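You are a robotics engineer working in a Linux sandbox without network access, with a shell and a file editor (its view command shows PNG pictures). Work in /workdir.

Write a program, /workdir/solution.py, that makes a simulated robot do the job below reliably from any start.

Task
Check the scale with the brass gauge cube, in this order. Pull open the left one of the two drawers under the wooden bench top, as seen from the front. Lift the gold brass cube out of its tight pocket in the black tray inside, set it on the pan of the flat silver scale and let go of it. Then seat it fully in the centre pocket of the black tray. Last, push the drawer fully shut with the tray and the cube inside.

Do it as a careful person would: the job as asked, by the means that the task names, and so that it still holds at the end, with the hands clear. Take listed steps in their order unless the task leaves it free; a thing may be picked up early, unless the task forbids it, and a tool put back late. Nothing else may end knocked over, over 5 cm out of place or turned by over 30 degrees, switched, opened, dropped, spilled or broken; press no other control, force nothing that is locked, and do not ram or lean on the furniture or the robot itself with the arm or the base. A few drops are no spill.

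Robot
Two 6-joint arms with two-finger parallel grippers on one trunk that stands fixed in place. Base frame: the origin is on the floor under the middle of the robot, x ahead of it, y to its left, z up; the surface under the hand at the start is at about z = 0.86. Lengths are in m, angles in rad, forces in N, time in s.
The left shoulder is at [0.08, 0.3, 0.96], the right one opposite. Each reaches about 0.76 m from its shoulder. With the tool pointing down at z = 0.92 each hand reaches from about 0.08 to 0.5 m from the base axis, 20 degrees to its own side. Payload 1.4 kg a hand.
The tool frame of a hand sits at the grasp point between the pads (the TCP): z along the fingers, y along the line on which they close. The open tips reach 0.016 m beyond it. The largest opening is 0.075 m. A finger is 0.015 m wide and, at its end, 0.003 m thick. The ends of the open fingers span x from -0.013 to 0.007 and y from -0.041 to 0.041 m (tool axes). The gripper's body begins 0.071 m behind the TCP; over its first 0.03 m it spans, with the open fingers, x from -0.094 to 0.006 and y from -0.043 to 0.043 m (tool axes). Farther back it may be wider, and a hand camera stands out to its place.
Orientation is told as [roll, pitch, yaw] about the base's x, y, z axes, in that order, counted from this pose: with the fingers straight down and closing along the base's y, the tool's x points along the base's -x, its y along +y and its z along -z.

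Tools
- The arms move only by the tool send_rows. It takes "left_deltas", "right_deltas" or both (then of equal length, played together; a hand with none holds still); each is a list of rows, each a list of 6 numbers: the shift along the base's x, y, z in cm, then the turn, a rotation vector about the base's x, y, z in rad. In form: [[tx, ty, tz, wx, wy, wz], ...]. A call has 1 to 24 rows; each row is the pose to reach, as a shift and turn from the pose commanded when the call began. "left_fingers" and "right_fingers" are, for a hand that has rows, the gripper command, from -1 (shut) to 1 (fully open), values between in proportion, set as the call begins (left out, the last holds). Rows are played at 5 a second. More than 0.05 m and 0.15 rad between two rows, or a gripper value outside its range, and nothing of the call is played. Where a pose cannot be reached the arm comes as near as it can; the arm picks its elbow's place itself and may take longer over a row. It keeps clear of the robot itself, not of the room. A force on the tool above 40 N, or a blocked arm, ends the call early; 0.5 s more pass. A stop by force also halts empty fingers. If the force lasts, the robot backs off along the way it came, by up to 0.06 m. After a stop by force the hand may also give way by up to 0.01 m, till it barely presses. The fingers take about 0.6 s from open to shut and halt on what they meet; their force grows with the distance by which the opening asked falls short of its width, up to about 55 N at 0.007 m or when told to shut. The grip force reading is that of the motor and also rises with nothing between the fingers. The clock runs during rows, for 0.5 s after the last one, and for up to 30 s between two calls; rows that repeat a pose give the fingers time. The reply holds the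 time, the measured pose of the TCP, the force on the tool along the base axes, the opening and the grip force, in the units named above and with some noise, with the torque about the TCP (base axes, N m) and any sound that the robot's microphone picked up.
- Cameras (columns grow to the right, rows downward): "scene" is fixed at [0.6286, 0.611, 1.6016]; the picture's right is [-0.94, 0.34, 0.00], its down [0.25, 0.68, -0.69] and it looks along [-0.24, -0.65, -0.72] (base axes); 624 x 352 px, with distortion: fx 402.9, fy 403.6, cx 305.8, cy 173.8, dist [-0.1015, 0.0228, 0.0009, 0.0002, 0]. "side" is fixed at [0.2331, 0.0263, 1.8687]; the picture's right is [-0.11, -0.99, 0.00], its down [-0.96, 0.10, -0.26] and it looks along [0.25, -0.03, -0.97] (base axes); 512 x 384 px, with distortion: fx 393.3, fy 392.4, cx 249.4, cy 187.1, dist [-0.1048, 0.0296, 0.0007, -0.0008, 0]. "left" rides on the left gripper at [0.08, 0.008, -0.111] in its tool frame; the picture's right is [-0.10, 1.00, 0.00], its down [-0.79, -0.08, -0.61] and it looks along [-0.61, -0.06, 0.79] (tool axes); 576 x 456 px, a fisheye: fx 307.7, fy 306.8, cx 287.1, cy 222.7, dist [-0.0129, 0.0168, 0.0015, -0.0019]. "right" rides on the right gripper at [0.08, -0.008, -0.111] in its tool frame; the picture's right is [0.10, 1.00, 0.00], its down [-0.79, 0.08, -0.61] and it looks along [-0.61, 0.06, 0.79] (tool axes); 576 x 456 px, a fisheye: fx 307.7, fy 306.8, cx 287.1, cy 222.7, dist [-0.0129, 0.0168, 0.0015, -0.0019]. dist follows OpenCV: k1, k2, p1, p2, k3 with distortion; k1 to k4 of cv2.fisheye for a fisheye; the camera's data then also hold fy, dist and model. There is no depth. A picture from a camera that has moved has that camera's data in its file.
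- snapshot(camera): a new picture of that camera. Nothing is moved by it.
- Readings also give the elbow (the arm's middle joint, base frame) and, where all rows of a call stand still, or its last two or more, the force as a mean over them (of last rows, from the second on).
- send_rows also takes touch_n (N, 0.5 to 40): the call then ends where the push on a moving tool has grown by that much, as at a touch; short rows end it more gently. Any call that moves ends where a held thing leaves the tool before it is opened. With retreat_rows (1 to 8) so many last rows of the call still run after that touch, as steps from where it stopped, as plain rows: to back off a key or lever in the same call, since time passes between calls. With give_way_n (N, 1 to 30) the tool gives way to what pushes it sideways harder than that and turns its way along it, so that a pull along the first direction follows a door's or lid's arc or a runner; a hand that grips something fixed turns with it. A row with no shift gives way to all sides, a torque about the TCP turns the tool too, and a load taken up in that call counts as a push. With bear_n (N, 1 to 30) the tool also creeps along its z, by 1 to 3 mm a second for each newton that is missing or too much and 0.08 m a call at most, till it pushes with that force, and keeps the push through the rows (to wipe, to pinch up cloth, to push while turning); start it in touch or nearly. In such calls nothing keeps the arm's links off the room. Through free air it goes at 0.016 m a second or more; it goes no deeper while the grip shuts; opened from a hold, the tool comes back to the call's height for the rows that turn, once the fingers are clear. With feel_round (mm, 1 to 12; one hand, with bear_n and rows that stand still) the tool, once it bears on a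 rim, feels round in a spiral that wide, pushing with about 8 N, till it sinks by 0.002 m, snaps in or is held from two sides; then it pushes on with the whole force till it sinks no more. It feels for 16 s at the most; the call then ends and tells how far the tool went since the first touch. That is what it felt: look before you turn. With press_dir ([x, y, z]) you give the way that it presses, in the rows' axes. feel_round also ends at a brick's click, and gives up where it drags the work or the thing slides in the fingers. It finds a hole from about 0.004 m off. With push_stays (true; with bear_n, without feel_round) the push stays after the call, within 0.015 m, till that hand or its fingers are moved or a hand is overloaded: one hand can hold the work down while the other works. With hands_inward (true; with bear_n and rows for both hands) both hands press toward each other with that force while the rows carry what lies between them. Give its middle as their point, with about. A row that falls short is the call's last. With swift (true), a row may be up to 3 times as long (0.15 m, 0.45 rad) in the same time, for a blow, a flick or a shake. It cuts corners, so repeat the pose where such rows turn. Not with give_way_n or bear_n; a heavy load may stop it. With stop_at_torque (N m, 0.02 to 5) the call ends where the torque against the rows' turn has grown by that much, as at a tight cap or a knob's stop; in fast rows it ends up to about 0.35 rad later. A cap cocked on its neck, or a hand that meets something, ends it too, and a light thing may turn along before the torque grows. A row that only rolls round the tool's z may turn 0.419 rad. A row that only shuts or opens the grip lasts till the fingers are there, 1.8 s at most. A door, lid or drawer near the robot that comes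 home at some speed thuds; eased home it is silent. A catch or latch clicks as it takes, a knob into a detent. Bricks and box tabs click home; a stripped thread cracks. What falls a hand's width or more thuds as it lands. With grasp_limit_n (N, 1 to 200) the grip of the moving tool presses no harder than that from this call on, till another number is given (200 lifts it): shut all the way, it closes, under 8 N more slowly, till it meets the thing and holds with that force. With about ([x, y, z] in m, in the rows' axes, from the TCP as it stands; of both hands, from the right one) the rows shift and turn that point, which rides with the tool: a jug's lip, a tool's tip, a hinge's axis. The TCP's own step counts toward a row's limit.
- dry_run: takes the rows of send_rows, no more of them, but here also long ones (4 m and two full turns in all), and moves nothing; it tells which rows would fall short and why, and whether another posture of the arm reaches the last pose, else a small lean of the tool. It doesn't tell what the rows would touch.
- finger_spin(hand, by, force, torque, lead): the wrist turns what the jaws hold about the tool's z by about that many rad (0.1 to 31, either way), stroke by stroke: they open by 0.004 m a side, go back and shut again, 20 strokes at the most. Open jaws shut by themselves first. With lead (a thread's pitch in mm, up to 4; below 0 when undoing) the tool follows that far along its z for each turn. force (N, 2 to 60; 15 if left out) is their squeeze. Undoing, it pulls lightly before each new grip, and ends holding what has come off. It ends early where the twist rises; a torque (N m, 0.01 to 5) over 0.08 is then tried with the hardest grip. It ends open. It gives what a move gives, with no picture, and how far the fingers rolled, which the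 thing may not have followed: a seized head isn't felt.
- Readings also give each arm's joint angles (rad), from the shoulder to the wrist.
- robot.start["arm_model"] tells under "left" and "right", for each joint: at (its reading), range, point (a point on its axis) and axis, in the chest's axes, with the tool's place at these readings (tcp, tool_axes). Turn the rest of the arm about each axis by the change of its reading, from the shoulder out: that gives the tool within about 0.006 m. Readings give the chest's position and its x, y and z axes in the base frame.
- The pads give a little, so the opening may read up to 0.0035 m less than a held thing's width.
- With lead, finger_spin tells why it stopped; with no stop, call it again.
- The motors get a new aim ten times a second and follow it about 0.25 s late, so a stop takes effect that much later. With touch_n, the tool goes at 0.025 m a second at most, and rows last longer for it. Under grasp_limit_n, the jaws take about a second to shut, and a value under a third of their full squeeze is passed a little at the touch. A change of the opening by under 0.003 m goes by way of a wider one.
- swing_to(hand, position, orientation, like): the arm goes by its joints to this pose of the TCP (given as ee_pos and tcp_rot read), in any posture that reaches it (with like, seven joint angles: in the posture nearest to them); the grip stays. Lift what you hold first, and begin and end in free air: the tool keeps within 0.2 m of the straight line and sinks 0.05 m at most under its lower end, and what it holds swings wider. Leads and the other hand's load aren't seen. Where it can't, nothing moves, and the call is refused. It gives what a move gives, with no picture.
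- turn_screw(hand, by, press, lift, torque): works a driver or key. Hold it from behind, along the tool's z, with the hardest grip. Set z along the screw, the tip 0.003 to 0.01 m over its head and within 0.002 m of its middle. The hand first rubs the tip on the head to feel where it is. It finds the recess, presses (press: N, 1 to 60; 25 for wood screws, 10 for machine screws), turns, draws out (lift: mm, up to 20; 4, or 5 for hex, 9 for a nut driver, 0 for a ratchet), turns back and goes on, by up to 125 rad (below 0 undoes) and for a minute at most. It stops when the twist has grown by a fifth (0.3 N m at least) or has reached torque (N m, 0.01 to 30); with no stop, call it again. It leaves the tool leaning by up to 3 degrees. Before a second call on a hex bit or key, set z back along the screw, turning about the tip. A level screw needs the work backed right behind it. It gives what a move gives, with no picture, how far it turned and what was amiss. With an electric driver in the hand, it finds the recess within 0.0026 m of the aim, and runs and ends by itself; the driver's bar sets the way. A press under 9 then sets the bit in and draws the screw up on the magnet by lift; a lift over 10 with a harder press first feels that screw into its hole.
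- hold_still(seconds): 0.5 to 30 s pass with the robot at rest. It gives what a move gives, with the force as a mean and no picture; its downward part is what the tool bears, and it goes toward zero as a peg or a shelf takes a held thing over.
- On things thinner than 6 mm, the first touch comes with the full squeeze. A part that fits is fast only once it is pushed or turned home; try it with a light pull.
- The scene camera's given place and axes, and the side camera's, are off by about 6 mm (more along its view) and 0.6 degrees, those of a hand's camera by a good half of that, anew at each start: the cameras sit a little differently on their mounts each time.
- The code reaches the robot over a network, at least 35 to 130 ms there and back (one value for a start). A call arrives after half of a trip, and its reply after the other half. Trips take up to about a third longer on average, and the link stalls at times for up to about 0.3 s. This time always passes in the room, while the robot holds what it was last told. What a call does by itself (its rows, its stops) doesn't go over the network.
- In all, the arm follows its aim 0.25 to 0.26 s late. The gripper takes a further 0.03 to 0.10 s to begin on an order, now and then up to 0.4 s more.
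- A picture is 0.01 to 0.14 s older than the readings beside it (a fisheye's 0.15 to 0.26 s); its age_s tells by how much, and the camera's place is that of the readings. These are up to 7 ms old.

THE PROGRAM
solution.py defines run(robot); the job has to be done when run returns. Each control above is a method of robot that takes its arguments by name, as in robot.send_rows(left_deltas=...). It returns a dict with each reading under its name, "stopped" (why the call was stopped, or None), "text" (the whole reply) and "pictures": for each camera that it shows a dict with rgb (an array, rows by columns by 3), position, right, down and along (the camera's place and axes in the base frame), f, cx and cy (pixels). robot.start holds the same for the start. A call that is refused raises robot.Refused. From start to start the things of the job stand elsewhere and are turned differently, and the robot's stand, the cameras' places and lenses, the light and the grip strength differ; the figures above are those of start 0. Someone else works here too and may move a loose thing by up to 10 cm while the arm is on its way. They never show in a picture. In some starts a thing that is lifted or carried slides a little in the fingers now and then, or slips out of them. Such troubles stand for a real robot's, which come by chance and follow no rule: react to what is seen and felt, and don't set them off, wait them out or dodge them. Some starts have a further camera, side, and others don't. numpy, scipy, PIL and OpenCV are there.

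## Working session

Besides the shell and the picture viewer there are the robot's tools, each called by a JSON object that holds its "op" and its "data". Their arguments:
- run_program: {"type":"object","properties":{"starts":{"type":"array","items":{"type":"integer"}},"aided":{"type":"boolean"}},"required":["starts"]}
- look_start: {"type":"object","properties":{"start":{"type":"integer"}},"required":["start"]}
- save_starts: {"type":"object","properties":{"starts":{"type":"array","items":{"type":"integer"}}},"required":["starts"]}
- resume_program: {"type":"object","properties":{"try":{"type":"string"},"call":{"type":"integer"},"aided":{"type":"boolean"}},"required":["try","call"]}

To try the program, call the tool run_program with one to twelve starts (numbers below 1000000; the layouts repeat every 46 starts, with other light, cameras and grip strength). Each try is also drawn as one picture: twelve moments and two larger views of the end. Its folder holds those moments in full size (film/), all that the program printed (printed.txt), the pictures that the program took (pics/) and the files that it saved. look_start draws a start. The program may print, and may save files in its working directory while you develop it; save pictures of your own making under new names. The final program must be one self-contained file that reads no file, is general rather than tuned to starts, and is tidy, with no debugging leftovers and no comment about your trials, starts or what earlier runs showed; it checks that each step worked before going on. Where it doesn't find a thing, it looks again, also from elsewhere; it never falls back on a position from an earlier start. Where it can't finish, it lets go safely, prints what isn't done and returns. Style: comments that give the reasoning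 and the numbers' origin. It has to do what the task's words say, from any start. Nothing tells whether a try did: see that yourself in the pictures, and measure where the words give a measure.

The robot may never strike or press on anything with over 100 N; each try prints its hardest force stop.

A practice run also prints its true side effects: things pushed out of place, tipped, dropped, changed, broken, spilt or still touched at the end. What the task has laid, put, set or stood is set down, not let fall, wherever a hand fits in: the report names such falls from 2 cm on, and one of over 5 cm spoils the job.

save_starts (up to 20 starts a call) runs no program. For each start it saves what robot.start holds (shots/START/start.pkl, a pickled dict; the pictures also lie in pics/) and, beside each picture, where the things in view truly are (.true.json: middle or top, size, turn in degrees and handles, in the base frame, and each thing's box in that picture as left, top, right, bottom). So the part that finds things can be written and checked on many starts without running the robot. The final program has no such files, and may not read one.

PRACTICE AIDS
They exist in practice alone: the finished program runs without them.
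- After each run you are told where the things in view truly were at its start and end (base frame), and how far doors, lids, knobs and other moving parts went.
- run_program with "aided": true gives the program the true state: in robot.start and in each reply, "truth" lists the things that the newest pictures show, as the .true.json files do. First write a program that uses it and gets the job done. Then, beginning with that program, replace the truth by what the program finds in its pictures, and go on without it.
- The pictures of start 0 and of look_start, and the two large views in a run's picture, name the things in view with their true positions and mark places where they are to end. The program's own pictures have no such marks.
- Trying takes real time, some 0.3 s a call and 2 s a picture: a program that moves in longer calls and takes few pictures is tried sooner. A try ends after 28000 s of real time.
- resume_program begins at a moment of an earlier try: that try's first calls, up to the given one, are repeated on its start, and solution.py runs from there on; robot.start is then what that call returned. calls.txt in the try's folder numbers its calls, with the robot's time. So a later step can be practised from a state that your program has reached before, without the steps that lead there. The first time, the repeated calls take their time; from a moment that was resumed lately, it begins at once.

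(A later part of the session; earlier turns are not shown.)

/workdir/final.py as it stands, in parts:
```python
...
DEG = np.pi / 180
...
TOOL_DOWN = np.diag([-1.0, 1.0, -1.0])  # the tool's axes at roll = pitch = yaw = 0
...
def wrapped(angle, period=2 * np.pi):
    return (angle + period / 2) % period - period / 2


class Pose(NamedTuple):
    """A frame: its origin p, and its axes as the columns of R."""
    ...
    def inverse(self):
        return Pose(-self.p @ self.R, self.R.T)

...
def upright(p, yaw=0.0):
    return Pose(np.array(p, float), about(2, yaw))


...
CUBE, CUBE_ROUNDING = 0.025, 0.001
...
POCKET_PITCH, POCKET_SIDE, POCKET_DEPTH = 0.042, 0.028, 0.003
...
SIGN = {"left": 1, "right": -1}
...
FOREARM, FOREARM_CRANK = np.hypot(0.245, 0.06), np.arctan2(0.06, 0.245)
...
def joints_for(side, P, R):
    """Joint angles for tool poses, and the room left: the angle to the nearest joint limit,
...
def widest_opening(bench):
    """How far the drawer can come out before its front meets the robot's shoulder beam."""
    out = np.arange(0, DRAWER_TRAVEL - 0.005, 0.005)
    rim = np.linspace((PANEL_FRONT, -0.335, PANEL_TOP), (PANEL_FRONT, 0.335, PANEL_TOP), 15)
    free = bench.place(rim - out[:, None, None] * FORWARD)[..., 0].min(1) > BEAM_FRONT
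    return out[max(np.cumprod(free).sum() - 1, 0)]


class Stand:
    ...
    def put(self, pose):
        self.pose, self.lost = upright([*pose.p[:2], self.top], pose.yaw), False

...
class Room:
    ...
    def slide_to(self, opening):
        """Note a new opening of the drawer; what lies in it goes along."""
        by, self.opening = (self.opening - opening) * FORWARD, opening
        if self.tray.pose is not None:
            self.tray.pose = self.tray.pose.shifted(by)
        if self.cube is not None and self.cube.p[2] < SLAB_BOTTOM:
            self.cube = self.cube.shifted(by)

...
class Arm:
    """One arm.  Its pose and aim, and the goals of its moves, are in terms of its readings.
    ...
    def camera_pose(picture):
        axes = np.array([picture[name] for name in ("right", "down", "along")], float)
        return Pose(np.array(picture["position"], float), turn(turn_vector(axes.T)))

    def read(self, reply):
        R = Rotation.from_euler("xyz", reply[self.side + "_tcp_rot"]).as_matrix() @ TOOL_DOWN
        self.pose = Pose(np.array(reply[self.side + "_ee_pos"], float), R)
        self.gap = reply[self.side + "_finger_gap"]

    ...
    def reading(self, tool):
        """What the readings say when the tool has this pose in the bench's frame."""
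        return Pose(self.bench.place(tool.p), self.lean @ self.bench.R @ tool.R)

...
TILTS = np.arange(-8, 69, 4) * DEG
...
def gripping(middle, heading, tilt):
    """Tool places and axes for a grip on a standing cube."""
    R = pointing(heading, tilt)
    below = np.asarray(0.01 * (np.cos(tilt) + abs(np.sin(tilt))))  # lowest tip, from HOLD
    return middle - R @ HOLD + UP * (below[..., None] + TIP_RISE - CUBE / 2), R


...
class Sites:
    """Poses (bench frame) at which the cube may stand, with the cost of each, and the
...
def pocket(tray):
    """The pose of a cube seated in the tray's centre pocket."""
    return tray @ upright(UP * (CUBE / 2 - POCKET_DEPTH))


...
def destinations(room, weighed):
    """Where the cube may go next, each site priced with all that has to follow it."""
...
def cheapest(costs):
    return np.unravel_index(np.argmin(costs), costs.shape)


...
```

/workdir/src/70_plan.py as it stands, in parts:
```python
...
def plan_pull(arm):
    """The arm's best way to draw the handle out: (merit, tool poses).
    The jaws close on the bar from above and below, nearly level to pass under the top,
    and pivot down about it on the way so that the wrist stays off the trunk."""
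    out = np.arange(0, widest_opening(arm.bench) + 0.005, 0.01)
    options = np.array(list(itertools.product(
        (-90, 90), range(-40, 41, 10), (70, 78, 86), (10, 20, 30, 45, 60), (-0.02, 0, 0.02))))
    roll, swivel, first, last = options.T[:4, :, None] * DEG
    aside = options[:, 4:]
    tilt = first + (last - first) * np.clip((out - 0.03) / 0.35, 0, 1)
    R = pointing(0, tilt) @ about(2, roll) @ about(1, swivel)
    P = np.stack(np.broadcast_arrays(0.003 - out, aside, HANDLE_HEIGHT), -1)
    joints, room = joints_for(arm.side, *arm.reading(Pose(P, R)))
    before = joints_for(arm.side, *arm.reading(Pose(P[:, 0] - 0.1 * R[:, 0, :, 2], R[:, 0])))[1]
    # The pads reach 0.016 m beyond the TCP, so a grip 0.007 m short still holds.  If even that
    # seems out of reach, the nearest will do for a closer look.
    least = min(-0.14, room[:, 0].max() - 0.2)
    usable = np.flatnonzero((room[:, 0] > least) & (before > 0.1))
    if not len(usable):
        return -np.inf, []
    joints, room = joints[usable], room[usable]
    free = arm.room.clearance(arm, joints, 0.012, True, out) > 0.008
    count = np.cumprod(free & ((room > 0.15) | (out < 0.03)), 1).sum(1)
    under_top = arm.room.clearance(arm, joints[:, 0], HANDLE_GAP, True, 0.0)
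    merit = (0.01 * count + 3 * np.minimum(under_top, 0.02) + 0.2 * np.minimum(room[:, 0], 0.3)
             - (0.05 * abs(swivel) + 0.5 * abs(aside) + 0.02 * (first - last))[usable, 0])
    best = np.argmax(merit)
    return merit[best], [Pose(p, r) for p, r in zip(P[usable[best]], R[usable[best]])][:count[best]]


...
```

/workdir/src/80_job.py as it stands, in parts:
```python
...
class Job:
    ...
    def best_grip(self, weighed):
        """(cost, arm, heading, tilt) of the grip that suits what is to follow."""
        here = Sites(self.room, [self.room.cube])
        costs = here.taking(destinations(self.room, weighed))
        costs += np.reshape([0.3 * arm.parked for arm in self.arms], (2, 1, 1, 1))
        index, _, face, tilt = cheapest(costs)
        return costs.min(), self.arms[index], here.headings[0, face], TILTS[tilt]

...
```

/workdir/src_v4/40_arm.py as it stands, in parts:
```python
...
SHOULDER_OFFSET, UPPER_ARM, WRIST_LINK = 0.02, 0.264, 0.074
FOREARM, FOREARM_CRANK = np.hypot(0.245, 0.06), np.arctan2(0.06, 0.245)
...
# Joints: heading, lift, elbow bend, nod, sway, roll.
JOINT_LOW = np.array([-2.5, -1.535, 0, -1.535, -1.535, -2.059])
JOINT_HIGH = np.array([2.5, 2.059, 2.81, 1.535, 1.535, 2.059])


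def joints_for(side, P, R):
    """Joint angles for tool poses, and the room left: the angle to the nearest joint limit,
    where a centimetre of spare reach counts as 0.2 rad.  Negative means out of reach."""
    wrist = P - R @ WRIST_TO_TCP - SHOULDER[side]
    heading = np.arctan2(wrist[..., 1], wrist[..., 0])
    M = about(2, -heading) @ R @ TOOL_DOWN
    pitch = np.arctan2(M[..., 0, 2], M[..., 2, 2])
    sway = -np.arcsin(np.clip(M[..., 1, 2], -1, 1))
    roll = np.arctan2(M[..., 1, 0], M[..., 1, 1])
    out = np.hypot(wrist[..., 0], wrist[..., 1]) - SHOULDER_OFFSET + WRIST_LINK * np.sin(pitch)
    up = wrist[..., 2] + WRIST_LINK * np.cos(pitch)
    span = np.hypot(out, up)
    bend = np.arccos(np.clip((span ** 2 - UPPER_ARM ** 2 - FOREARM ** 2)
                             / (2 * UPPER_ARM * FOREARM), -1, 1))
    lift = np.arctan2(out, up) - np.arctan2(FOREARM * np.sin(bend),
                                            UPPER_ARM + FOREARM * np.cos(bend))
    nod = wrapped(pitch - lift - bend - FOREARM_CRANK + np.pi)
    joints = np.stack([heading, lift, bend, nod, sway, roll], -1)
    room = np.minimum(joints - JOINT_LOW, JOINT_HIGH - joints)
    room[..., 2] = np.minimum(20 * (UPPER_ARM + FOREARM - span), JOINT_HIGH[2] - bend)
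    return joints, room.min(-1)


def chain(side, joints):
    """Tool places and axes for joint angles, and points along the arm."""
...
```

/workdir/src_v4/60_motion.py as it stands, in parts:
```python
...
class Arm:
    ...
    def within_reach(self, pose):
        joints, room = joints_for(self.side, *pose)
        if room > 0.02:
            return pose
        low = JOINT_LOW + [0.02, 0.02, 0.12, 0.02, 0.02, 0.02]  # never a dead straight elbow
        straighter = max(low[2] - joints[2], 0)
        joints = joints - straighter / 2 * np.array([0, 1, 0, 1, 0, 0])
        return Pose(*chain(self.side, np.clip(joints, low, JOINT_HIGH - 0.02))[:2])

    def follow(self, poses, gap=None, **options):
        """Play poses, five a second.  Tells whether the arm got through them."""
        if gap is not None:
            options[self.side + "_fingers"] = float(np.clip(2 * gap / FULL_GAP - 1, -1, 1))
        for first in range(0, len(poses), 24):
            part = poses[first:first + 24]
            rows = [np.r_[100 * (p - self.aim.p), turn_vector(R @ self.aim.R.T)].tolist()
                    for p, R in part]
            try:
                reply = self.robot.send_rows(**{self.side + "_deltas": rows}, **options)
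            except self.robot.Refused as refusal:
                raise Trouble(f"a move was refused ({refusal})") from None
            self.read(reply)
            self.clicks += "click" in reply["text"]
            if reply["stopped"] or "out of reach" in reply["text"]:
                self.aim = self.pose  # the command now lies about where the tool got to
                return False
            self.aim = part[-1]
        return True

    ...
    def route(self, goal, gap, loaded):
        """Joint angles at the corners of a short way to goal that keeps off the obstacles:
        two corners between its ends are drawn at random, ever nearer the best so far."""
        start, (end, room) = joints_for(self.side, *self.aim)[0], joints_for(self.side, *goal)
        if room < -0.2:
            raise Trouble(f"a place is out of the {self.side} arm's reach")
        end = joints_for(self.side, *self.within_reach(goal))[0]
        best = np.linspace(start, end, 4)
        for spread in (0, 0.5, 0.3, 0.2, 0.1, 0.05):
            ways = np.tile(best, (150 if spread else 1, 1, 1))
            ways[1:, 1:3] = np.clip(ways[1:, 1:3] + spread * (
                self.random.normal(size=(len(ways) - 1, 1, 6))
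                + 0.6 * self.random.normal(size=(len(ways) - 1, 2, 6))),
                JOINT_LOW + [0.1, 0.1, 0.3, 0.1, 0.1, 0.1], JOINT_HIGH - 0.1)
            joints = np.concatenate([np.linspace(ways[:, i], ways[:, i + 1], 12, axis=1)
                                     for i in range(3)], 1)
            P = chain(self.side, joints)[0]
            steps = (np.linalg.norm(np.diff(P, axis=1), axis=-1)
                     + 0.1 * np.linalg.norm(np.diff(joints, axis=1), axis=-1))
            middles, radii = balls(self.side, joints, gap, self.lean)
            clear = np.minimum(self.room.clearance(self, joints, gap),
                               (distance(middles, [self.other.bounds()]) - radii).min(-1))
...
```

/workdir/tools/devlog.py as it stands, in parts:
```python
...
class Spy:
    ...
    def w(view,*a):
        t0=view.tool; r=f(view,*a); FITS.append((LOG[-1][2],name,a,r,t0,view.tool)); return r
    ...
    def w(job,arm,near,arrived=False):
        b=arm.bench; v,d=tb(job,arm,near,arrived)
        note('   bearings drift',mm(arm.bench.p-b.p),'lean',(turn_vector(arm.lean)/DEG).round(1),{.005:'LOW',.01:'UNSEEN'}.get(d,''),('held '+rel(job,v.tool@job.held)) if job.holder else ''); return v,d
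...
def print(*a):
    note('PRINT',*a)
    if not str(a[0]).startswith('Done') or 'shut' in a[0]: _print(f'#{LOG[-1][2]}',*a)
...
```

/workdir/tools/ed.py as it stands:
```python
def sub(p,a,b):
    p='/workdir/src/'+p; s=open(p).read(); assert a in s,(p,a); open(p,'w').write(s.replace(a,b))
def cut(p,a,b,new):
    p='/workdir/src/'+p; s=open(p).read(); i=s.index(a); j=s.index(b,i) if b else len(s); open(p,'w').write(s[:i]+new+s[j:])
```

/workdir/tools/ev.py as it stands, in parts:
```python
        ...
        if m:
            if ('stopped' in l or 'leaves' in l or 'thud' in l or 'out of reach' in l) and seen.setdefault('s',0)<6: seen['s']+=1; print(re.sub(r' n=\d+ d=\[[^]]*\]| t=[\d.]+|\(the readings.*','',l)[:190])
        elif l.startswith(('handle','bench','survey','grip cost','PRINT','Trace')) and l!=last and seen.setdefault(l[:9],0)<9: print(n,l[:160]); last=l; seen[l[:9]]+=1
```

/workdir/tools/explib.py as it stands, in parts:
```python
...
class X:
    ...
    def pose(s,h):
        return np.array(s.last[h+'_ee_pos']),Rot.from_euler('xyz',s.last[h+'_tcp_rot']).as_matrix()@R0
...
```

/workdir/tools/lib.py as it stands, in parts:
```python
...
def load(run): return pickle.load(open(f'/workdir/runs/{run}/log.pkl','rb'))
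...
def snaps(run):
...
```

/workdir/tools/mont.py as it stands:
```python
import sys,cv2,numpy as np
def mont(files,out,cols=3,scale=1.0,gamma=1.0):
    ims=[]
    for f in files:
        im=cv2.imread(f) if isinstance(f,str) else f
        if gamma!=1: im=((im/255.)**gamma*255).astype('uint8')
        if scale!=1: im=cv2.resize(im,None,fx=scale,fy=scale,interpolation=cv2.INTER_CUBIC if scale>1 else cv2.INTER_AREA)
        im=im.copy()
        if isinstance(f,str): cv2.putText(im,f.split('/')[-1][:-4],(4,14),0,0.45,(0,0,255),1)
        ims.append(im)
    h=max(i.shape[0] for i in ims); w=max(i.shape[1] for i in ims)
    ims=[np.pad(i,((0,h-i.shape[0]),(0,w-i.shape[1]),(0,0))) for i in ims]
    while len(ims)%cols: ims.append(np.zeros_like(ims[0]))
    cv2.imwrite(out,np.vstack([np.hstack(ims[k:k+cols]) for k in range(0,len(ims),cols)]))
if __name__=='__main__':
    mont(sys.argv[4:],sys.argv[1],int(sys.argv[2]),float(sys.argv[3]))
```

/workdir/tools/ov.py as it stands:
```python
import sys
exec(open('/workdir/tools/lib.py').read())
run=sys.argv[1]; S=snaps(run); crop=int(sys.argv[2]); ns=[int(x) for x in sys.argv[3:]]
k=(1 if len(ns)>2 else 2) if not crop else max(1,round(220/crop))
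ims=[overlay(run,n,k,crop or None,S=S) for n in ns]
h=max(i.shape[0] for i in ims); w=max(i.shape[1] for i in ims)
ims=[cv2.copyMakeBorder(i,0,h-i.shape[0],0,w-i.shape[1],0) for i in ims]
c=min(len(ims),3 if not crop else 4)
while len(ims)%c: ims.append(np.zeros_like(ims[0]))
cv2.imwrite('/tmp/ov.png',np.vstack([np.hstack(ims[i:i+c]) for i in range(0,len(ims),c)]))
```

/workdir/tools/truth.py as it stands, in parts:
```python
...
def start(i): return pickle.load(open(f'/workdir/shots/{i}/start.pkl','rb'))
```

```bash
cd /workdir; sed -n '/^#49 /,/^#56 /p;/^#101 /,/^#122 /p' runs/023_start10/log.txt | sed -E 's/ t=[0-9.]+//; s/\(the readings.*//' | cut -c1-170; python3 tools/ov.py 023_start10 0 43 45 52 | tail -3
```

```text
#49 snap right take_bearings<set_down TRUE cube rel [-89. -55. 107.] yaw 15.0 tilt 2
   bearings drift [ 0.4  2.8 -7.3] lean [ 1.7 -1.2  2.2]  held [-95.4 -55.6 118.6] yaw 14.8 lean [2.2 1.5]
#50 r settle<set_down n=7 d=[ 25.6   9.2 -60.5] p=[0.7016, -0.1428, 0.969] F=[-7.2, -2.5, -1.8] gap=0.0244/39.6  
#51 r settle<set_down n=2 d=[  2.8   2.4 -11.9] p=[0.7061, -0.1396, 0.9543] F=[-15.1, -4.0, -4.0] gap=0.0244/38.6  
#52 snap right take_bearings<steer<set_down TRUE cube rel [-64. -45.  47.] yaw 15.0 tilt 2
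   bearings drift [-0.2  0.5  8.8] lean [ 2.5 -3.   2.1]  held [-70.2 -46.   48.9] yaw 15.3 lean [4.1 1.3]
#53 r settle<steer<set_down n=2 d=[ 13.3   3.7 -12.3] p=[0.7238, -0.1348, 0.9536] F=[4.7, 1.0, 0.0] gap=0.0244/39.4  
#54 r settle<steer<set_down n=1 d=[-5.9 -2.1 -2.6] p=[0.7139, -0.1368, 0.9378] F=[-25.7, -6.2, 2.1] gap=0.0244/39.0  
#55 r settle<steer<set_down n=1 d=[6.7 1.  6.3] p=[0.7134, -0.1387, 0.927] F=[13.1, 3.2, 0.9] gap=0.0244/39.2 stopped in row 1 (right hand): the force on the tool passed 
PRINT Setback: the hand was stopped on its way with the cube.
#56 r withdraw<get_clear n=6 d=[-21.   -6.2  45. ] p=[0.6919, -0.1456, 0.9722] F=[15.9, 3.9, 1.7] gap=0.0244/38.8  
#101 r withdraw<get_clear n=5 d=[-21.3  -6.3  44.8] p=[0.6942, -0.1449, 0.9668] F=[16.6, 4.3, 2.1] gap=0.0244/39.3  
#102 r travel<set_down n=3 d=[-17.4  -1.7  50.4] p=[0.6797, -0.147, 1.0211] F=[1.2, 0.0, -2.2] gap=0.0244/39.4  
#103 snap right take_bearings<set_down TRUE cube rel [-88. -51. 111.] yaw 15.0 tilt 5
   bearings drift [1.4 0.1 1.3] lean [ 1.9 -2.6  2.3]  held [-94.7 -52.3 112.1] yaw 14.8 lean [3.4 0.6]
#104 r settle<set_down n=6 d=[ 24.8   6.3 -53.8] p=[0.6986, -0.1425, 0.9754] F=[-13.9, -3.6, -3.2] gap=0.0244/39.2  
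#105 r settle<set_down n=1 d=[ 6.2  1.6 -6.8] p=[0.7095, -0.1405, 0.9808] F=[-9.9, -2.6, -2.7] gap=0.0244/39.1  
#106 r settle<set_down n=1 d=[-4.7 -0.9 -3.7] p=[0.6996, -0.1413, 0.957] F=[3.1, 1.0, -1.4] gap=0.0244/39.2  
#107 snap right take_bearings<steer<set_down TRUE cube rel [-74. -48.  46.] yaw 15.0 tilt 1
   bearings drift [5. 2. 0.] lean [ 2.4 -3.   2. ]  held [-81.4 -49.   48.4] yaw 15.3 lean [7.3 2.2]
#108 r settle<steer<set_down n=3 d=[ 20.2   5.2 -12.8] p=[0.721, -0.1369, 0.9584] F=[-38.6, -9.5, -6.2] gap=0.0244/38.9  
#109 r settle<steer<set_down n=2 d=[ -2.2   0.1 -10.3] p=[0.7139, -0.14, 0.9303] F=[-12.3, -2.6, -3.5] gap=0.0244/38.8  
#110 r settle<steer<set_down n=2 d=[ 4.9  3.3 14.5] p=[0.719, -0.1367, 0.9354] F=[12.7, 3.3, -1.6] gap=0.0244/39.2  
#111 snap right take_bearings<steer<set_down TRUE cube rel [-59. -44.  18.] yaw 15.0 tilt 2
   bearings drift [ 3.2  1.1 -0. ] lean [ 2.6 -2.9  2.1]  held [-66.1 -44.6  22. ] yaw 14.8 lean [5.1 1.5]
#112 r settle<steer<set_down n=1 d=[ 5.   1.3 -1.6] p=[0.7235, -0.1348, 0.9417] F=[-9.0, -2.3, -2.8] gap=0.0246/38.7  
#113 r settle<steer<set_down n=2 d=[ -1.1  -0.7 -11.5] p=[0.7233, -0.135, 0.9329] F=[-3.9, -1.1, -1.3] gap=0.0244/38.4  
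#114 r settle<steer<set_down n=1 d=[-1.7 -0.7 -2.9] p=[0.7202, -0.1355, 0.9332] F=[-1.1, -0.5, -2.1] gap=0.0244/38.5  
#115 r press<set_down n=6 d=[0. 0. 0.] p=[0.7256, -0.1345, 0.9258] F=[10.0, 1.9, 1.9] gap=0.0244/38.6  
#116 r press<set_down n=6 d=[0. 0. 0.] p=[0.729, -0.1337, 0.9249] F=[5.9, 0.7, 2.0] gap=0.0244/38.0  
#117 r grip<set_down n=6 d=[0. 0. 0.] p=[0.7278, -0.1337, 0.9238] F=[1.9, 0.2, 1.6] gap=0.0466/0.1  
#118 r withdraw<set_down n=3 d=[-11.5  -3.4  21.9] p=[0.7123, -0.1381, 0.9281] F=[10.0, 2.6, 1.2] gap=0.0466/0.0  
#119 r withdraw<set_down n=8 d=[-33.2  -9.9  66.5] p=[0.6829, -0.1462, 0.998] F=[6.3, 1.5, 0.5] gap=0.0466/0.0  
#120 snap right take_bearings<set_down TRUE cube rel [-39. -38.  12.] yaw 15.0 tilt 0
   bearings drift [-9.7 -5.2 -1.6] lean [ 2.2 -2.7  2.3]  
   spot [-41.9 -38.   13.8] yaw 14.7 lean [-1.  -0.3]
PRINT Done: set the cube on the scale.
   grip cost 8.2 right heading 13 tilt 56 opening 0.343
#121 r travel<pick n=1 d=[-11.2  -0.7   1.8] p=[0.6705, -0.1486, 0.9992] F=[13.4, 2.9, 2.8] gap=0.0466/0.1  
#122 snap right take_bearings<pick TRUE cube rel [-39. -38.  12.] yaw 15.0 tilt 0
```

View /tmp/ov.png

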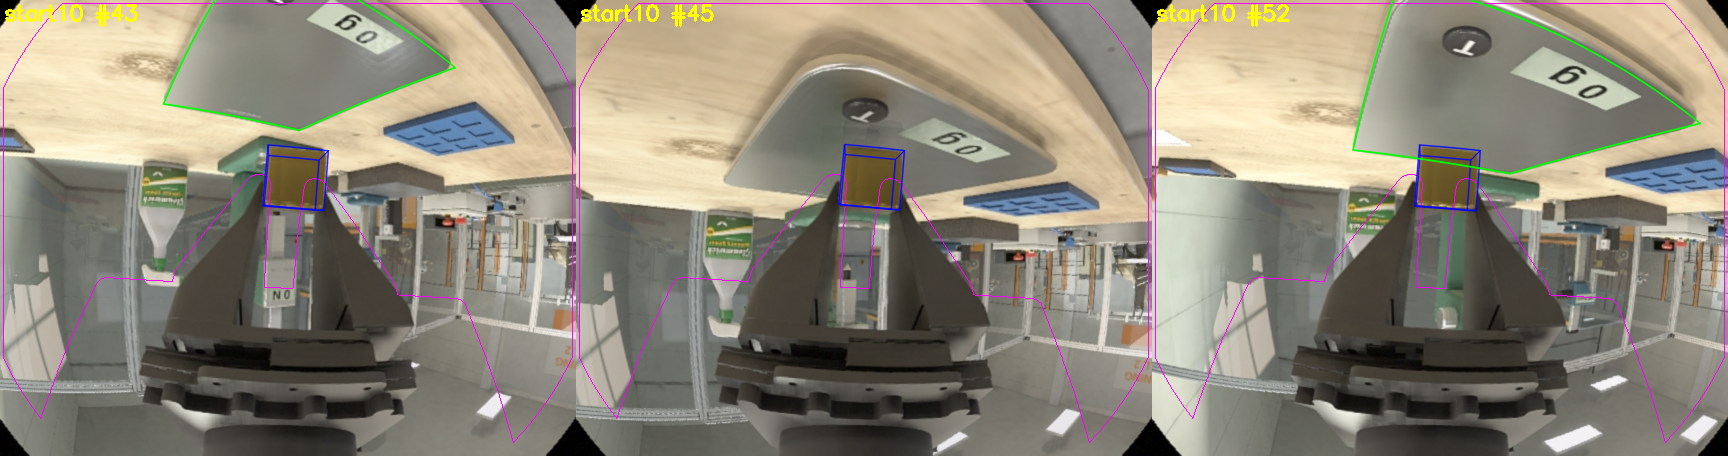

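```bash
cd /workdir; cat > /tmp/t3.py <<'E'
exec(open('/workdir/tools/lib.py').read())
for t,sd,n,kw,r in load('023_start10'):
    if (42<=n<=46 or 50<=n<=55 or 104<=n<=118) and not r.get('pictures'):
        R=Rotation.from_euler('xyz',r['right_tcp_rot']).as_matrix()@TOOL_DOWN
        j,room=joints_for('right',np.array(r['right_ee_pos']),R)
        print(n,r['time_s'],r['right_ee_pos'],r['right_joint angles'],j.round(2),round(float(room),2),[l[:60] for l in r['text'].split('\n') if not l.startswith(('left_','right_','chest','time_s','truth'))])
E
python3 /tmp/t3.py | cut -c1-260
```

```text
42 81.2 [0.667, -0.1393, 1.0095] [0.202, 0.86, 0.0, 0.726, 0.641, 1.321, -0.134] [0.2  0.86 0.48 0.64 0.25 0.13] 0.3 ["right joints allow a turn about the tool's z of: [2.094, -1."]
44 84.4 [0.7071, -0.1305, 0.9665] [0.204, 1.14, 0.0, 0.387, 0.672, 1.312, -0.173] [0.2  1.14 0.16 0.67 0.26 0.17] 0.03 ["right joints allow a turn about the tool's z of: [0.175, -1."]
46 86.3 [0.6947, -0.1315, 0.9114] [0.206, 1.187, 0.0, 0.44, 0.698, 1.312, -0.175] [0.21 1.19 0.18 0.71 0.26 0.18] 0.04 ["right joints allow a turn about the tool's z of: [2.269, -1.", 'stops so far: 1, the hardest at 40 N', 'stopped in row 3 (right hand): the 
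50 94.2 [0.7016, -0.1428, 0.969] [0.232, 0.99, 0.0, 0.668, 0.531, 1.534, -0.005] [0.23 0.99 0.43 0.53 0.04 0.01] 0.23 ["right joints allow a turn about the tool's z of: [2.094, -2.", 'stops so far: 1, the hardest at 40 N']
51 95.1 [0.7061, -0.1396, 0.9543] [0.232, 1.042, 0.0, 0.618, 0.541, 1.522, -0.003] [0.23 1.04 0.38 0.54 0.05 0.  ] 0.18 ["right joints allow a turn about the tool's z of: [2.094, -2.", 'stops so far: 1, the hardest at 40 N']
53 96.9 [0.7238, -0.1348, 0.9536] [0.232, 1.162, 0.0, 0.419, 0.572, 1.522, 0.005] [ 0.23  1.16  0.18  0.57  0.05 -0.01] 0.04 ["right joints allow a turn about the tool's z of: [2.094, -2.", 'stops so far: 1, the hardest at 40 N']
54 97.7 [0.7139, -0.1368, 0.9378] [0.232, 1.173, 0.0, 0.414, 0.635, 1.524, 0.005] [ 0.23  1.18  0.17  0.64  0.05 -0.01] 0.04 ["right joints allow a turn about the tool's z of: [2.094, -2.", 'stops so far: 1, the hardest at 40 N']
55 98.5 [0.7134, -0.1387, 0.927] [0.23, 1.178, 0.0, 0.44, 0.621, 1.525, 0.005] [ 0.23  1.18  0.19  0.62  0.05 -0.  ] 0.05 ["right joints allow a turn about the tool's z of: [2.094, -2.", 'stops so far: 2, the hardest at 40 N', 'stopped in row 1 (right hand): t
104 167.5 [0.6986, -0.1425, 0.9754] [0.23, 0.976, 0.0, 0.668, 0.543, 1.527, -0.002] [0.23 0.97 0.43 0.54 0.04 0.  ] 0.24 ["right joints allow a turn about the tool's z of: [2.094, -2.", 'stops so far: 7, the hardest at 40 N']
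105 168.2 [0.7095, -0.1405, 0.9808] [0.23, 1.049, 0.0, 0.524, 0.59, 1.524, -0.005] [0.23 1.05 0.28 0.59 0.05 0.01] 0.1 ["right joints allow a turn about the tool's z of: [2.094, -2.", 'stops so far: 7, the hardest at 40 N']
106 169.1 [0.6996, -0.1413, 0.957] [0.232, 1.082, 0.0, 0.499, 0.663, 1.525, -0.007] [0.23 1.08 0.26 0.66 0.05 0.01] 0.09 ["right joints allow a turn about the tool's z of: [2.094, -2.", 'stops so far: 7, the hardest at 40 N']
108 171.0 [0.721, -0.1369, 0.9584] [0.23, 1.143, 0.0, 0.433, 0.585, 1.525, -0.005] [0.23 1.15 0.18 0.59 0.05 0.01] 0.04 ["right joints allow a turn about the tool's z of: [2.094, -2.", 'stops so far: 7, the hardest at 40 N']
109 172.7 [0.7139, -0.14, 0.9303] [0.23, 1.164, 0.0, 0.456, 0.609, 1.529, 0.0] [ 0.23  1.16  0.22  0.6   0.04 -0.  ] 0.06 ["right joints allow a turn about the tool's z of: [2.094, -2.", 'stops so far: 7, the hardest at 40 N']
110 173.6 [0.719, -0.1367, 0.9354] [0.232, 1.168, 0.0, 0.45, 0.579, 1.527, 0.003] [ 0.23  1.17  0.2   0.59  0.04 -0.  ] 0.05 ["right joints allow a turn about the tool's z of: [2.094, -2.", 'stops so far: 7, the hardest at 40 N']
112 175.3 [0.7235, -0.1348, 0.9417] [0.232, 1.164, 0.0, 0.454, 0.552, 1.522, 0.003] [ 0.23  1.16  0.22  0.55  0.05 -0.  ] 0.06 ["right joints allow a turn about the tool's z of: [2.094, -2.", 'stops so far: 7, the hardest at 40 N']
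113 176.2 [0.7233, -0.135, 0.9329] [0.232, 1.161, 0.0, 0.487, 0.527, 1.524, 0.003] [ 0.23  1.16  0.25  0.53  0.05 -0.  ] 0.08 ["right joints allow a turn about the tool's z of: [2.094, -2.", 'stops so far: 7, the hardest at 40 N']
114 177.0 [0.7202, -0.1355, 0.9332] [0.232, 1.161, 0.0, 0.478, 0.552, 1.522, 0.003] [ 0.23  1.16  0.24  0.55  0.05 -0.  ] 0.07 ["right joints allow a turn about the tool's z of: [2.094, -2.", 'stops so far: 7, the hardest at 40 N']
115 178.7 [0.7256, -0.1345, 0.9258] [0.232, 1.147, 0.0, 0.553, 0.463, 1.522, 0.003] [ 0.23  1.15  0.32  0.46  0.05 -0.  ] 0.13 ["right joints allow a turn about the tool's z of: [2.094, -2.", 'stops so far: 7, the hardest at 40 N']
116 180.5 [0.729, -0.1337, 0.9249] [0.232, 1.122, 0.0, 0.625, 0.386, 1.522, 0.003] [ 0.23  1.12  0.38  0.39  0.05 -0.  ] 0.19 ["right joints allow a turn about the tool's z of: [2.094, -2.", 'stops so far: 7, the hardest at 40 N']
117 182.4 [0.7278, -0.1337, 0.9238] [0.232, 1.122, 0.0, 0.627, 0.391, 1.522, 0.003] [ 0.23  1.12  0.39  0.39  0.05 -0.  ] 0.19 ["right joints allow a turn about the tool's z of: [2.094, -2.", 'stops so far: 7, the hardest at 40 N']
118 183.6 [0.7123, -0.1381, 0.9281] [0.23, 1.049, 0.0, 0.719, 0.414, 1.522, 0.003] [ 0.23  1.05  0.48  0.41  0.05 -0.  ] 0.3 ["right joints allow a turn about the tool's z of: [2.094, -2.", 'stops so far: 7, the hardest at 40 N']
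```

```bash
cd /workdir; cat > /tmp/t3.py <<'E'
exec(open('/workdir/tools/lib.py').read())
import os
rows=[]
for run in sorted(os.listdir('runs')):
    if run[:3] not in('012','013','014','023') or not os.path.exists(f'runs/{run}/log.pkl'): continue
    L=load(run); S=snaps(run)
    for t,sd,n,last,r in L:
        if t!='start' and r.get('pictures') and sd in SIGN:
            s0=L[0][4]
            mount=Arm.camera_pose(s0['pictures'][sd]).inverse()@Pose(np.array(s0[sd+'_ee_pos']),Rotation.from_euler('xyz',s0[sd+'_tcp_rot']).as_matrix()@TOOL_DOWN)
            tool=Arm.camera_pose(r['pictures'][sd])@mount
            j=last[sd+'_joint angles']
            rows.append((j[3]-FOREARM_CRANK,np.linalg.norm(tool.p-last[sd+'_ee_pos'])*1000,run,n,j[4]))
b=np.array([r[0] for r in rows]); d=np.array([r[1] for r in rows])
for lo,hi in zip([-1,.15,.2,.25,.3,.35,.4,.5,.7,1],[.15,.2,.25,.3,.35,.4,.5,.7,1,3]):
    m=(b>=lo)&(b<hi)
    if m.any(): print(lo,hi,m.sum(),np.percentile(d[m],[50,90,100]).round(1))
print([(r[2],r[3],round(r[0],2),round(r[1])) for r in rows if r[0]<0.42])
print([(r[2],r[3],round(r[0],2),round(r[1])) for r in rows if r[0]>=0.42 and r[1]>4])
E
python3 /tmp/t3.py
```

```text
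-1 0.15 7 [1.2 7.4 9.3]
0.15 0.2 7 [0.8 4.3 8. ]
0.2 0.25 4 [1.6 3.2 3.6]
0.25 0.3 3 [1.5 1.5 1.5]
0.3 0.35 7 [0.8 1.1 1.3]
0.35 0.4 9 [0.8 1.4 1.8]
0.4 0.5 50 [0.7 1.8 7.4]
0.5 0.7 172 [0.9 1.5 4.7]
0.7 1 330 [0.8 1.4 2.4]
1 3 560 [1.1 1.6 2.8]
[('012_start11', 62, np.float64(0.11), 0), ('012_start11', 105, np.float64(0.35), 1), ('012_start11', 108, np.float64(0.23), 1), ('012_start11', 112, np.float64(0.24), 2), ('012_start11', 117, np.float64(0.15), 0), ('012_start2', 40, np.float64(0.39), 1), ('012_start2', 46, np.float64(0.32), 1), ('012_start5', 74, np.float64(0.1), 1), ('012_start5', 103, np.float64(0.27), 1), ('012_start5', 119, np.float64(0.16), 2), ('012_start5', 130, np.float64(0.35), 1), ('012_start5', 134, np.float64(0.16), 1), ('012_start5', 146, np.float64(0.18), 1), ('012_start5', 160, np.float64(0.13), 4), ('012_start5', 176, np.float64(0.19), 1), ('012_start5', 180, np.float64(0.28), 1), ('012_start5', 193, np.float64(0.17), 8), ('012_start5', 217, np.float64(0.15), 1), ('012_start5', 221, np.float64(0.19), 0), ('012_start5', 236, np.float64(0.34), 1), ('013_start3', 48, np.float64(0.32), 1), ('014_start0', 81, np.float64(0.37), 1), ('014_start7', 103, np.float64(0.08), 0), ('014_start7', 134, np.float64(0.42), 1), ('014_start7', 238, np.float64(0.32), 0), ('023_start0', 89, np.float64(0.39), 1), ('023_start10', 45, np.float64(0.15), 9), ('023_start10', 49, np.float64(0.42), 7), ('023_start10', 52, np.float64(0.38), 2), ('023_start10', 58, np.float64(0.4), 3), ('023_start10', 69, np.float64(0.4), 1), ('023_start10', 78, np.float64(0.37), 1), ('023_start10', 88, np.float64(0.36), 1), ('023_start10', 94, np.float64(0.39), 1), ('023_start10', 103, np.float64(0.41), 1), ('023_start10', 107, np.float64(0.26), 1), ('023_start10', 111, np.float64(0.21), 4), ('023_start10',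 161, np.float64(0.42), 2), ('023_start10', 169, np.float64(0.15), 6), ('023_start2', 40, np.float64(0.42), 1), ('023_start2', 45, np.float64(0.31), 1), ('023_start2', 54, np.float64(0.2), 1), ('023_start4', 51, np.float64(0.38), 0), ('023_start4', 105, np.float64(0.31), 1)]
[('014_start3', 37, np.float64(0.64), 5)]
```

```bash
cd /workdir; cat > /tmp/t3.py <<'E'
exec(open('/workdir/tools/lib.py').read())
st=pickle.load(open('shots/0/start.pkl','rb'))
class R: start=st
LAY=[(-45,.643,-.171),(-45,.643,-.1),(-45,.643,-.03),(-45,.679,.006),(-45,.714,-.1),(-45,.714,-.03),(-45,.714,.041),(-45,.75,.006),(0,.626,-.116),(0,.626,-.016),(0,.626,.084),(0,.626,.184),(0,.676,.034),(0,.676,.334)]
for yaw,x,y in LAY:
    job=Job(R); out=[]
    for arm in job.arms:
        arm.bench=upright((x,y,0),yaw*DEG); m,w=plan_pull(arm)
        if w:
            j,room=joints_for(arm.side,*arm.reading(w[0])); out.append(f'{arm.side} merit {m:.2f} n {len(w)} room {room:.2f} bend {j[2]:.2f}')
    print(yaw,x,y,round(widest_opening(arm.bench),3),out)
E
python3 /tmp/t3.py
```

```text
-45 0.643 -0.171 0.375 ['left merit 0.42 n 38 room 0.04 bend 0.17', 'right merit 0.47 n 38 room 0.49 bend 0.98']
-45 0.643 -0.1 0.375 ['left merit 0.49 n 38 room 0.30 bend 0.48', 'right merit 0.46 n 38 room 0.51 bend 0.91']
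-45 0.643 -0.03 0.375 ['left merit 0.49 n 38 room 0.48 bend 0.80', 'right merit 0.44 n 38 room 0.47 bend 0.77']
-45 0.679 0.006 0.425 ['left merit 0.54 n 43 room 0.38 bend 0.55', 'right merit 0.31 n 28 room 0.37 bend 0.54']
-45 0.714 -0.1 0.435 ['left merit 0.41 n 44 room -0.24 bend 0.00', 'right merit 0.51 n 44 room 0.34 bend 0.52']
-45 0.714 -0.03 0.435 ['left merit 0.52 n 44 room 0.26 bend 0.45', 'right merit 0.39 n 37 room 0.32 bend 0.50']
-45 0.714 0.041 0.435 ['left merit 0.54 n 44 room 0.28 bend 0.47', 'right merit 0.13 n 11 room 0.06 bend 0.22']
-45 0.75 0.006 0.435 ['left merit 0.47 n 44 room 0.15 bend 0.34', 'right merit 0.03 n 3 room -0.02 bend 0.00']
0 0.626 -0.116 0.435 ['left merit 0.46 n 39 room 0.36 bend 0.53', 'right merit 0.47 n 39 room 0.46 bend 1.35']
0 0.626 -0.016 0.435 ['left merit 0.48 n 39 room 0.45 bend 0.72', 'right merit 0.48 n 39 room 0.51 bend 0.91']
0 0.626 0.084 0.435 ['left merit 0.47 n 39 room 0.53 bend 1.25', 'right merit 0.47 n 39 room 0.40 bend 0.56']
0 0.626 0.184 0.435 ['left merit 0.45 n 39 room 0.56 bend 1.53', 'right merit 0.39 n 37 room 0.25 bend 0.44']
0 0.676 0.034 0.435 ['left merit 0.53 n 44 room 0.41 bend 0.63', 'right merit 0.52 n 44 room 0.31 bend 0.49']
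0 0.676 0.334 0.435 ['left merit 0.51 n 44 room 0.43 bend 1.34']
```

```bash
cd /workdir; cat > /tmp/t4.py <<'E'
exec(open('/workdir/tools/lib.py').read())
st=pickle.load(open('shots/0/start.pkl','rb'))
class R: start=st
CASES={0:(-45,.714,-.03,.289,-.151),1:(0,.676,.034,.168,-.119),2:(-45,.643,-.171,.30,-.15),3:(0,.626,-.016,.168,-.039),4:(-45,.643,-.1,.169,-.073),5:(0,.676,.034,.223,-.15),7:(0,.676,.334,.294,-.15),10:(0,.626,.084,.168,-.02),11:(0,.626,.184,.28,-.15),15:(-45,.75,.006,.361,-.151),20:(-45,.714,-.1,.313,-.15),28:(0,.626,-.116,.168,-.251)}
for s,(yaw,x,y,u,v) in CASES.items():
    job=Job(R); room=job.room
    for arm in job.arms: arm.bench=upright((x,y,0),yaw*DEG)
    room.tray.put(upright((u,v,0))); room.scale.put(upright((.124,-.184,0)))
    room.cube=room.tray.pose@upright((-.042,-.042,CUBE/2-POCKET_DEPTH))
    out=[]
    for op in (max((len(plan_pull(a)[1])-1)*.01-.025 for a in job.arms),widest_opening(arm.bench)):
        room.slide_to(op); c,a,h,t=job.best_grip(False); out.append(f'op {op:.3f} cost {c:.1f} {a.side} {wrapped(h)/DEG:.0f} {t/DEG:.0f}')
    pan=destinations(room,False)[0]; i=cheapest(pan.effort); P,Rr=gripping(pan.cubes[i[1]].p,pan.headings[i[1],i[2]],TILTS[i[3]]); a=job.arms[i[0]]
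    print(s,out,'pan',round(pan.effort.min(),1),a.side,'tilt',round(TILTS[i[3]]/DEG),'bend',joints_for(a.side,*a.reading(Pose(P,Rr)))[0][2].round(2),'pocket',Sites(room,[pocket(room.tray.pose)],exact=True).effort.min((1,2,3)).round(1))
E
python3 /tmp/t4.py; cat > /tmp/e.py <<'E'
exec(open('/workdir/tools/ed.py').read())
sub('40_arm.py','''JOINT_LOW = np.array([-2.5, -1.535, 0, -1.535, -1.535, -2.059])''','''# With the elbow bent by under 0.3 rad, small moves take large swings of the joints and
# their friction reads as a large force; keeping that bend costs only 0.006 m of reach.
JOINT_LOW = np.array([-2.5, -1.535, 0.3, -1.535, -1.535, -2.059])''')
sub('40_arm.py','20 * (UPPER_ARM + FOREARM - span)','20 * (LONGEST_SPAN - span)')
sub('40_arm.py','''2.81, 1.535, 1.535, 2.059])
''','''2.81, 1.535, 1.535, 2.059])
LONGEST_SPAN = (UPPER_ARM + FOREARM) * np.cos(JOINT_LOW[2] / 2)
''')
cut('60_motion.py','        low = JOINT_LOW + [','    def follow','''        straighter = max(JOINT_LOW[2] + 0.02 - joints[2], 0)
        joints = joints - straighter / 2 * np.array([0, 1, 0, 1, 0, 0])
        return Pose(*chain(self.side, np.clip(joints, JOINT_LOW + 0.02, JOINT_HIGH - 0.02))[:2])

''')
sub('60_motion.py','JOINT_LOW + [0.1, 0.1, 0.3, 0.1, 0.1, 0.1], JOINT_HIGH - 0.1)','JOINT_LOW + 0.1, JOINT_HIGH - 0.1)')
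sub('60_motion.py','if room < -0.2:','if room < -0.4:')
sub('70_plan.py','+ 0.2 * np.minimum(room[:, 0], 0.3)\n','\n             + 0.2 * np.minimum(room[:, 0], 0.3) + np.minimum(room[:, 0], 0)\n')
sub('70_plan.py','0.02) \n','0.02)\n')
E
python3 /tmp/e.py; python3 /tmp/t4.py
```

```text
0 ['op 0.405 cost 6.5 right 0 28', 'op 0.435 cost 7.2 right 0 32'] pan 0.3 right tilt 32 bend 0.76 pocket [1.8 0.6]
1 ['op 0.405 cost 20.4 left -90 20', 'op 0.435 cost 18.5 right 90 12'] pan 1.9 right tilt 64 bend 0.45 pocket [0.7 0. ]
2 ['op 0.345 cost 16.5 right 0 36', 'op 0.375 cost 7.1 right 0 32'] pan 0.2 right tilt 24 bend 0.98 pocket [10.2  3.2]
3 ['op 0.355 cost 9.3 right 90 48', 'op 0.435 cost 8.0 right 90 48'] pan 0.8 right tilt 52 bend 0.63 pocket [0.1 0. ]
4 ['op 0.345 cost 4.5 right 90 28', 'op 0.375 cost 4.2 right 90 32'] pan 0.2 right tilt 24 bend 1.04 pocket [0.  0.1]
5 ['op 0.405 cost 19.4 right 90 4', 'op 0.435 cost 21.1 left -90 28'] pan 1.9 right tilt 64 bend 0.45 pocket [3.8 0. ]
7 ['op 0.405 cost 16.2 left -90 48', 'op 0.435 cost 14.9 left -90 48'] pan 1.9 left tilt 64 bend 0.45 pocket [   0.  1161.8]
10 ['op 0.355 cost 11.8 right 90 48', 'op 0.435 cost 9.5 right 90 48'] pan 1.1 right tilt 56 bend 0.58 pocket [0.  0.1]
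11 ['op 0.355 cost 22.1 left -90 48', 'op 0.435 cost 14.6 left -90 48'] pan 2.2 right tilt 64 bend 0.6 pocket [0.3 1.1]
15 ['op 0.405 cost 24.8 right 0 44', 'op 0.435 cost 12.9 right 0 44'] pan 0.4 right tilt 40 bend 0.72 pocket [7.7 7.1]
20 ['op 0.405 cost 5.4 right 0 40', 'op 0.435 cost 5.0 right 0 40'] pan 0.3 right tilt 32 bend 0.77 pocket [5.8 0.3]
28 ['op 0.355 cost 7.4 right -90 48', 'op 0.435 cost 7.2 right -90 48'] pan 0.7 right tilt 48 bend 0.47 pocket [1172.5    0. ]
0 ['op 0.405 cost 7.1 right 0 32', 'op 0.435 cost 7.5 right 0 32'] pan 0.4 right tilt 36 bend 0.86 pocket [1.8 0.6]
1 ['op 0.405 cost 24.1 left -90 28', 'op 0.435 cost 20.8 right 90 8'] pan 2.4 right tilt 68 bend 0.63 pocket [1.1 0. ]
2 ['op 0.345 cost 16.5 right 0 36', 'op 0.375 cost 7.3 right 0 32'] pan 0.2 right tilt 24 bend 0.98 pocket [11.   3.2]
3 ['op 0.355 cost 9.4 right 90 48', 'op 0.435 cost 8.0 right 90 48'] pan 0.8 right tilt 52 bend 0.63 pocket [0.1 0. ]
4 ['op 0.345 cost 4.6 right 90 28', 'op 0.375 cost 4.2 right 90 32'] pan 0.2 right tilt 24 bend 1.04 pocket [0.  0.1]
5 ['op 0.405 cost 21.6 right 90 4', 'op 0.435 cost 23.7 left -90 32'] pan 2.4 right tilt 68 bend 0.63 pocket [4.6 0. ]
7 ['op 0.405 cost 18.4 left -90 52', 'op 0.435 cost 17.1 left -90 52'] pan 2.4 left tilt 68 bend 0.63 pocket [   0.  1185.8]
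10 ['op 0.355 cost 12.0 right 90 48', 'op 0.435 cost 9.7 right 90 48'] pan 1.1 right tilt 56 bend 0.58 pocket [0.  0.1]
11 ['op 0.355 cost 23.3 left -90 48', 'op 0.435 cost 15.8 left -90 48'] pan 2.2 right tilt 64 bend 0.6 pocket [0.3 1.1]
15 ['op 0.405 cost 25.0 right 0 48', 'op 0.435 cost 14.0 right 0 48'] pan 0.4 right tilt 40 bend 0.72 pocket [7.7 7.1]
20 ['op 0.405 cost 5.6 right 0 40', 'op 0.435 cost 5.1 right 0 40'] pan 0.4 right tilt 36 bend 0.91 pocket [5.8 0.3]
28 ['op 0.355 cost 8.2 right -90 48', 'op 0.435 cost 8.0 right -90 48'] pan 0.8 right tilt 52 bend 0.68 pocket [1287.9    0. ]
```

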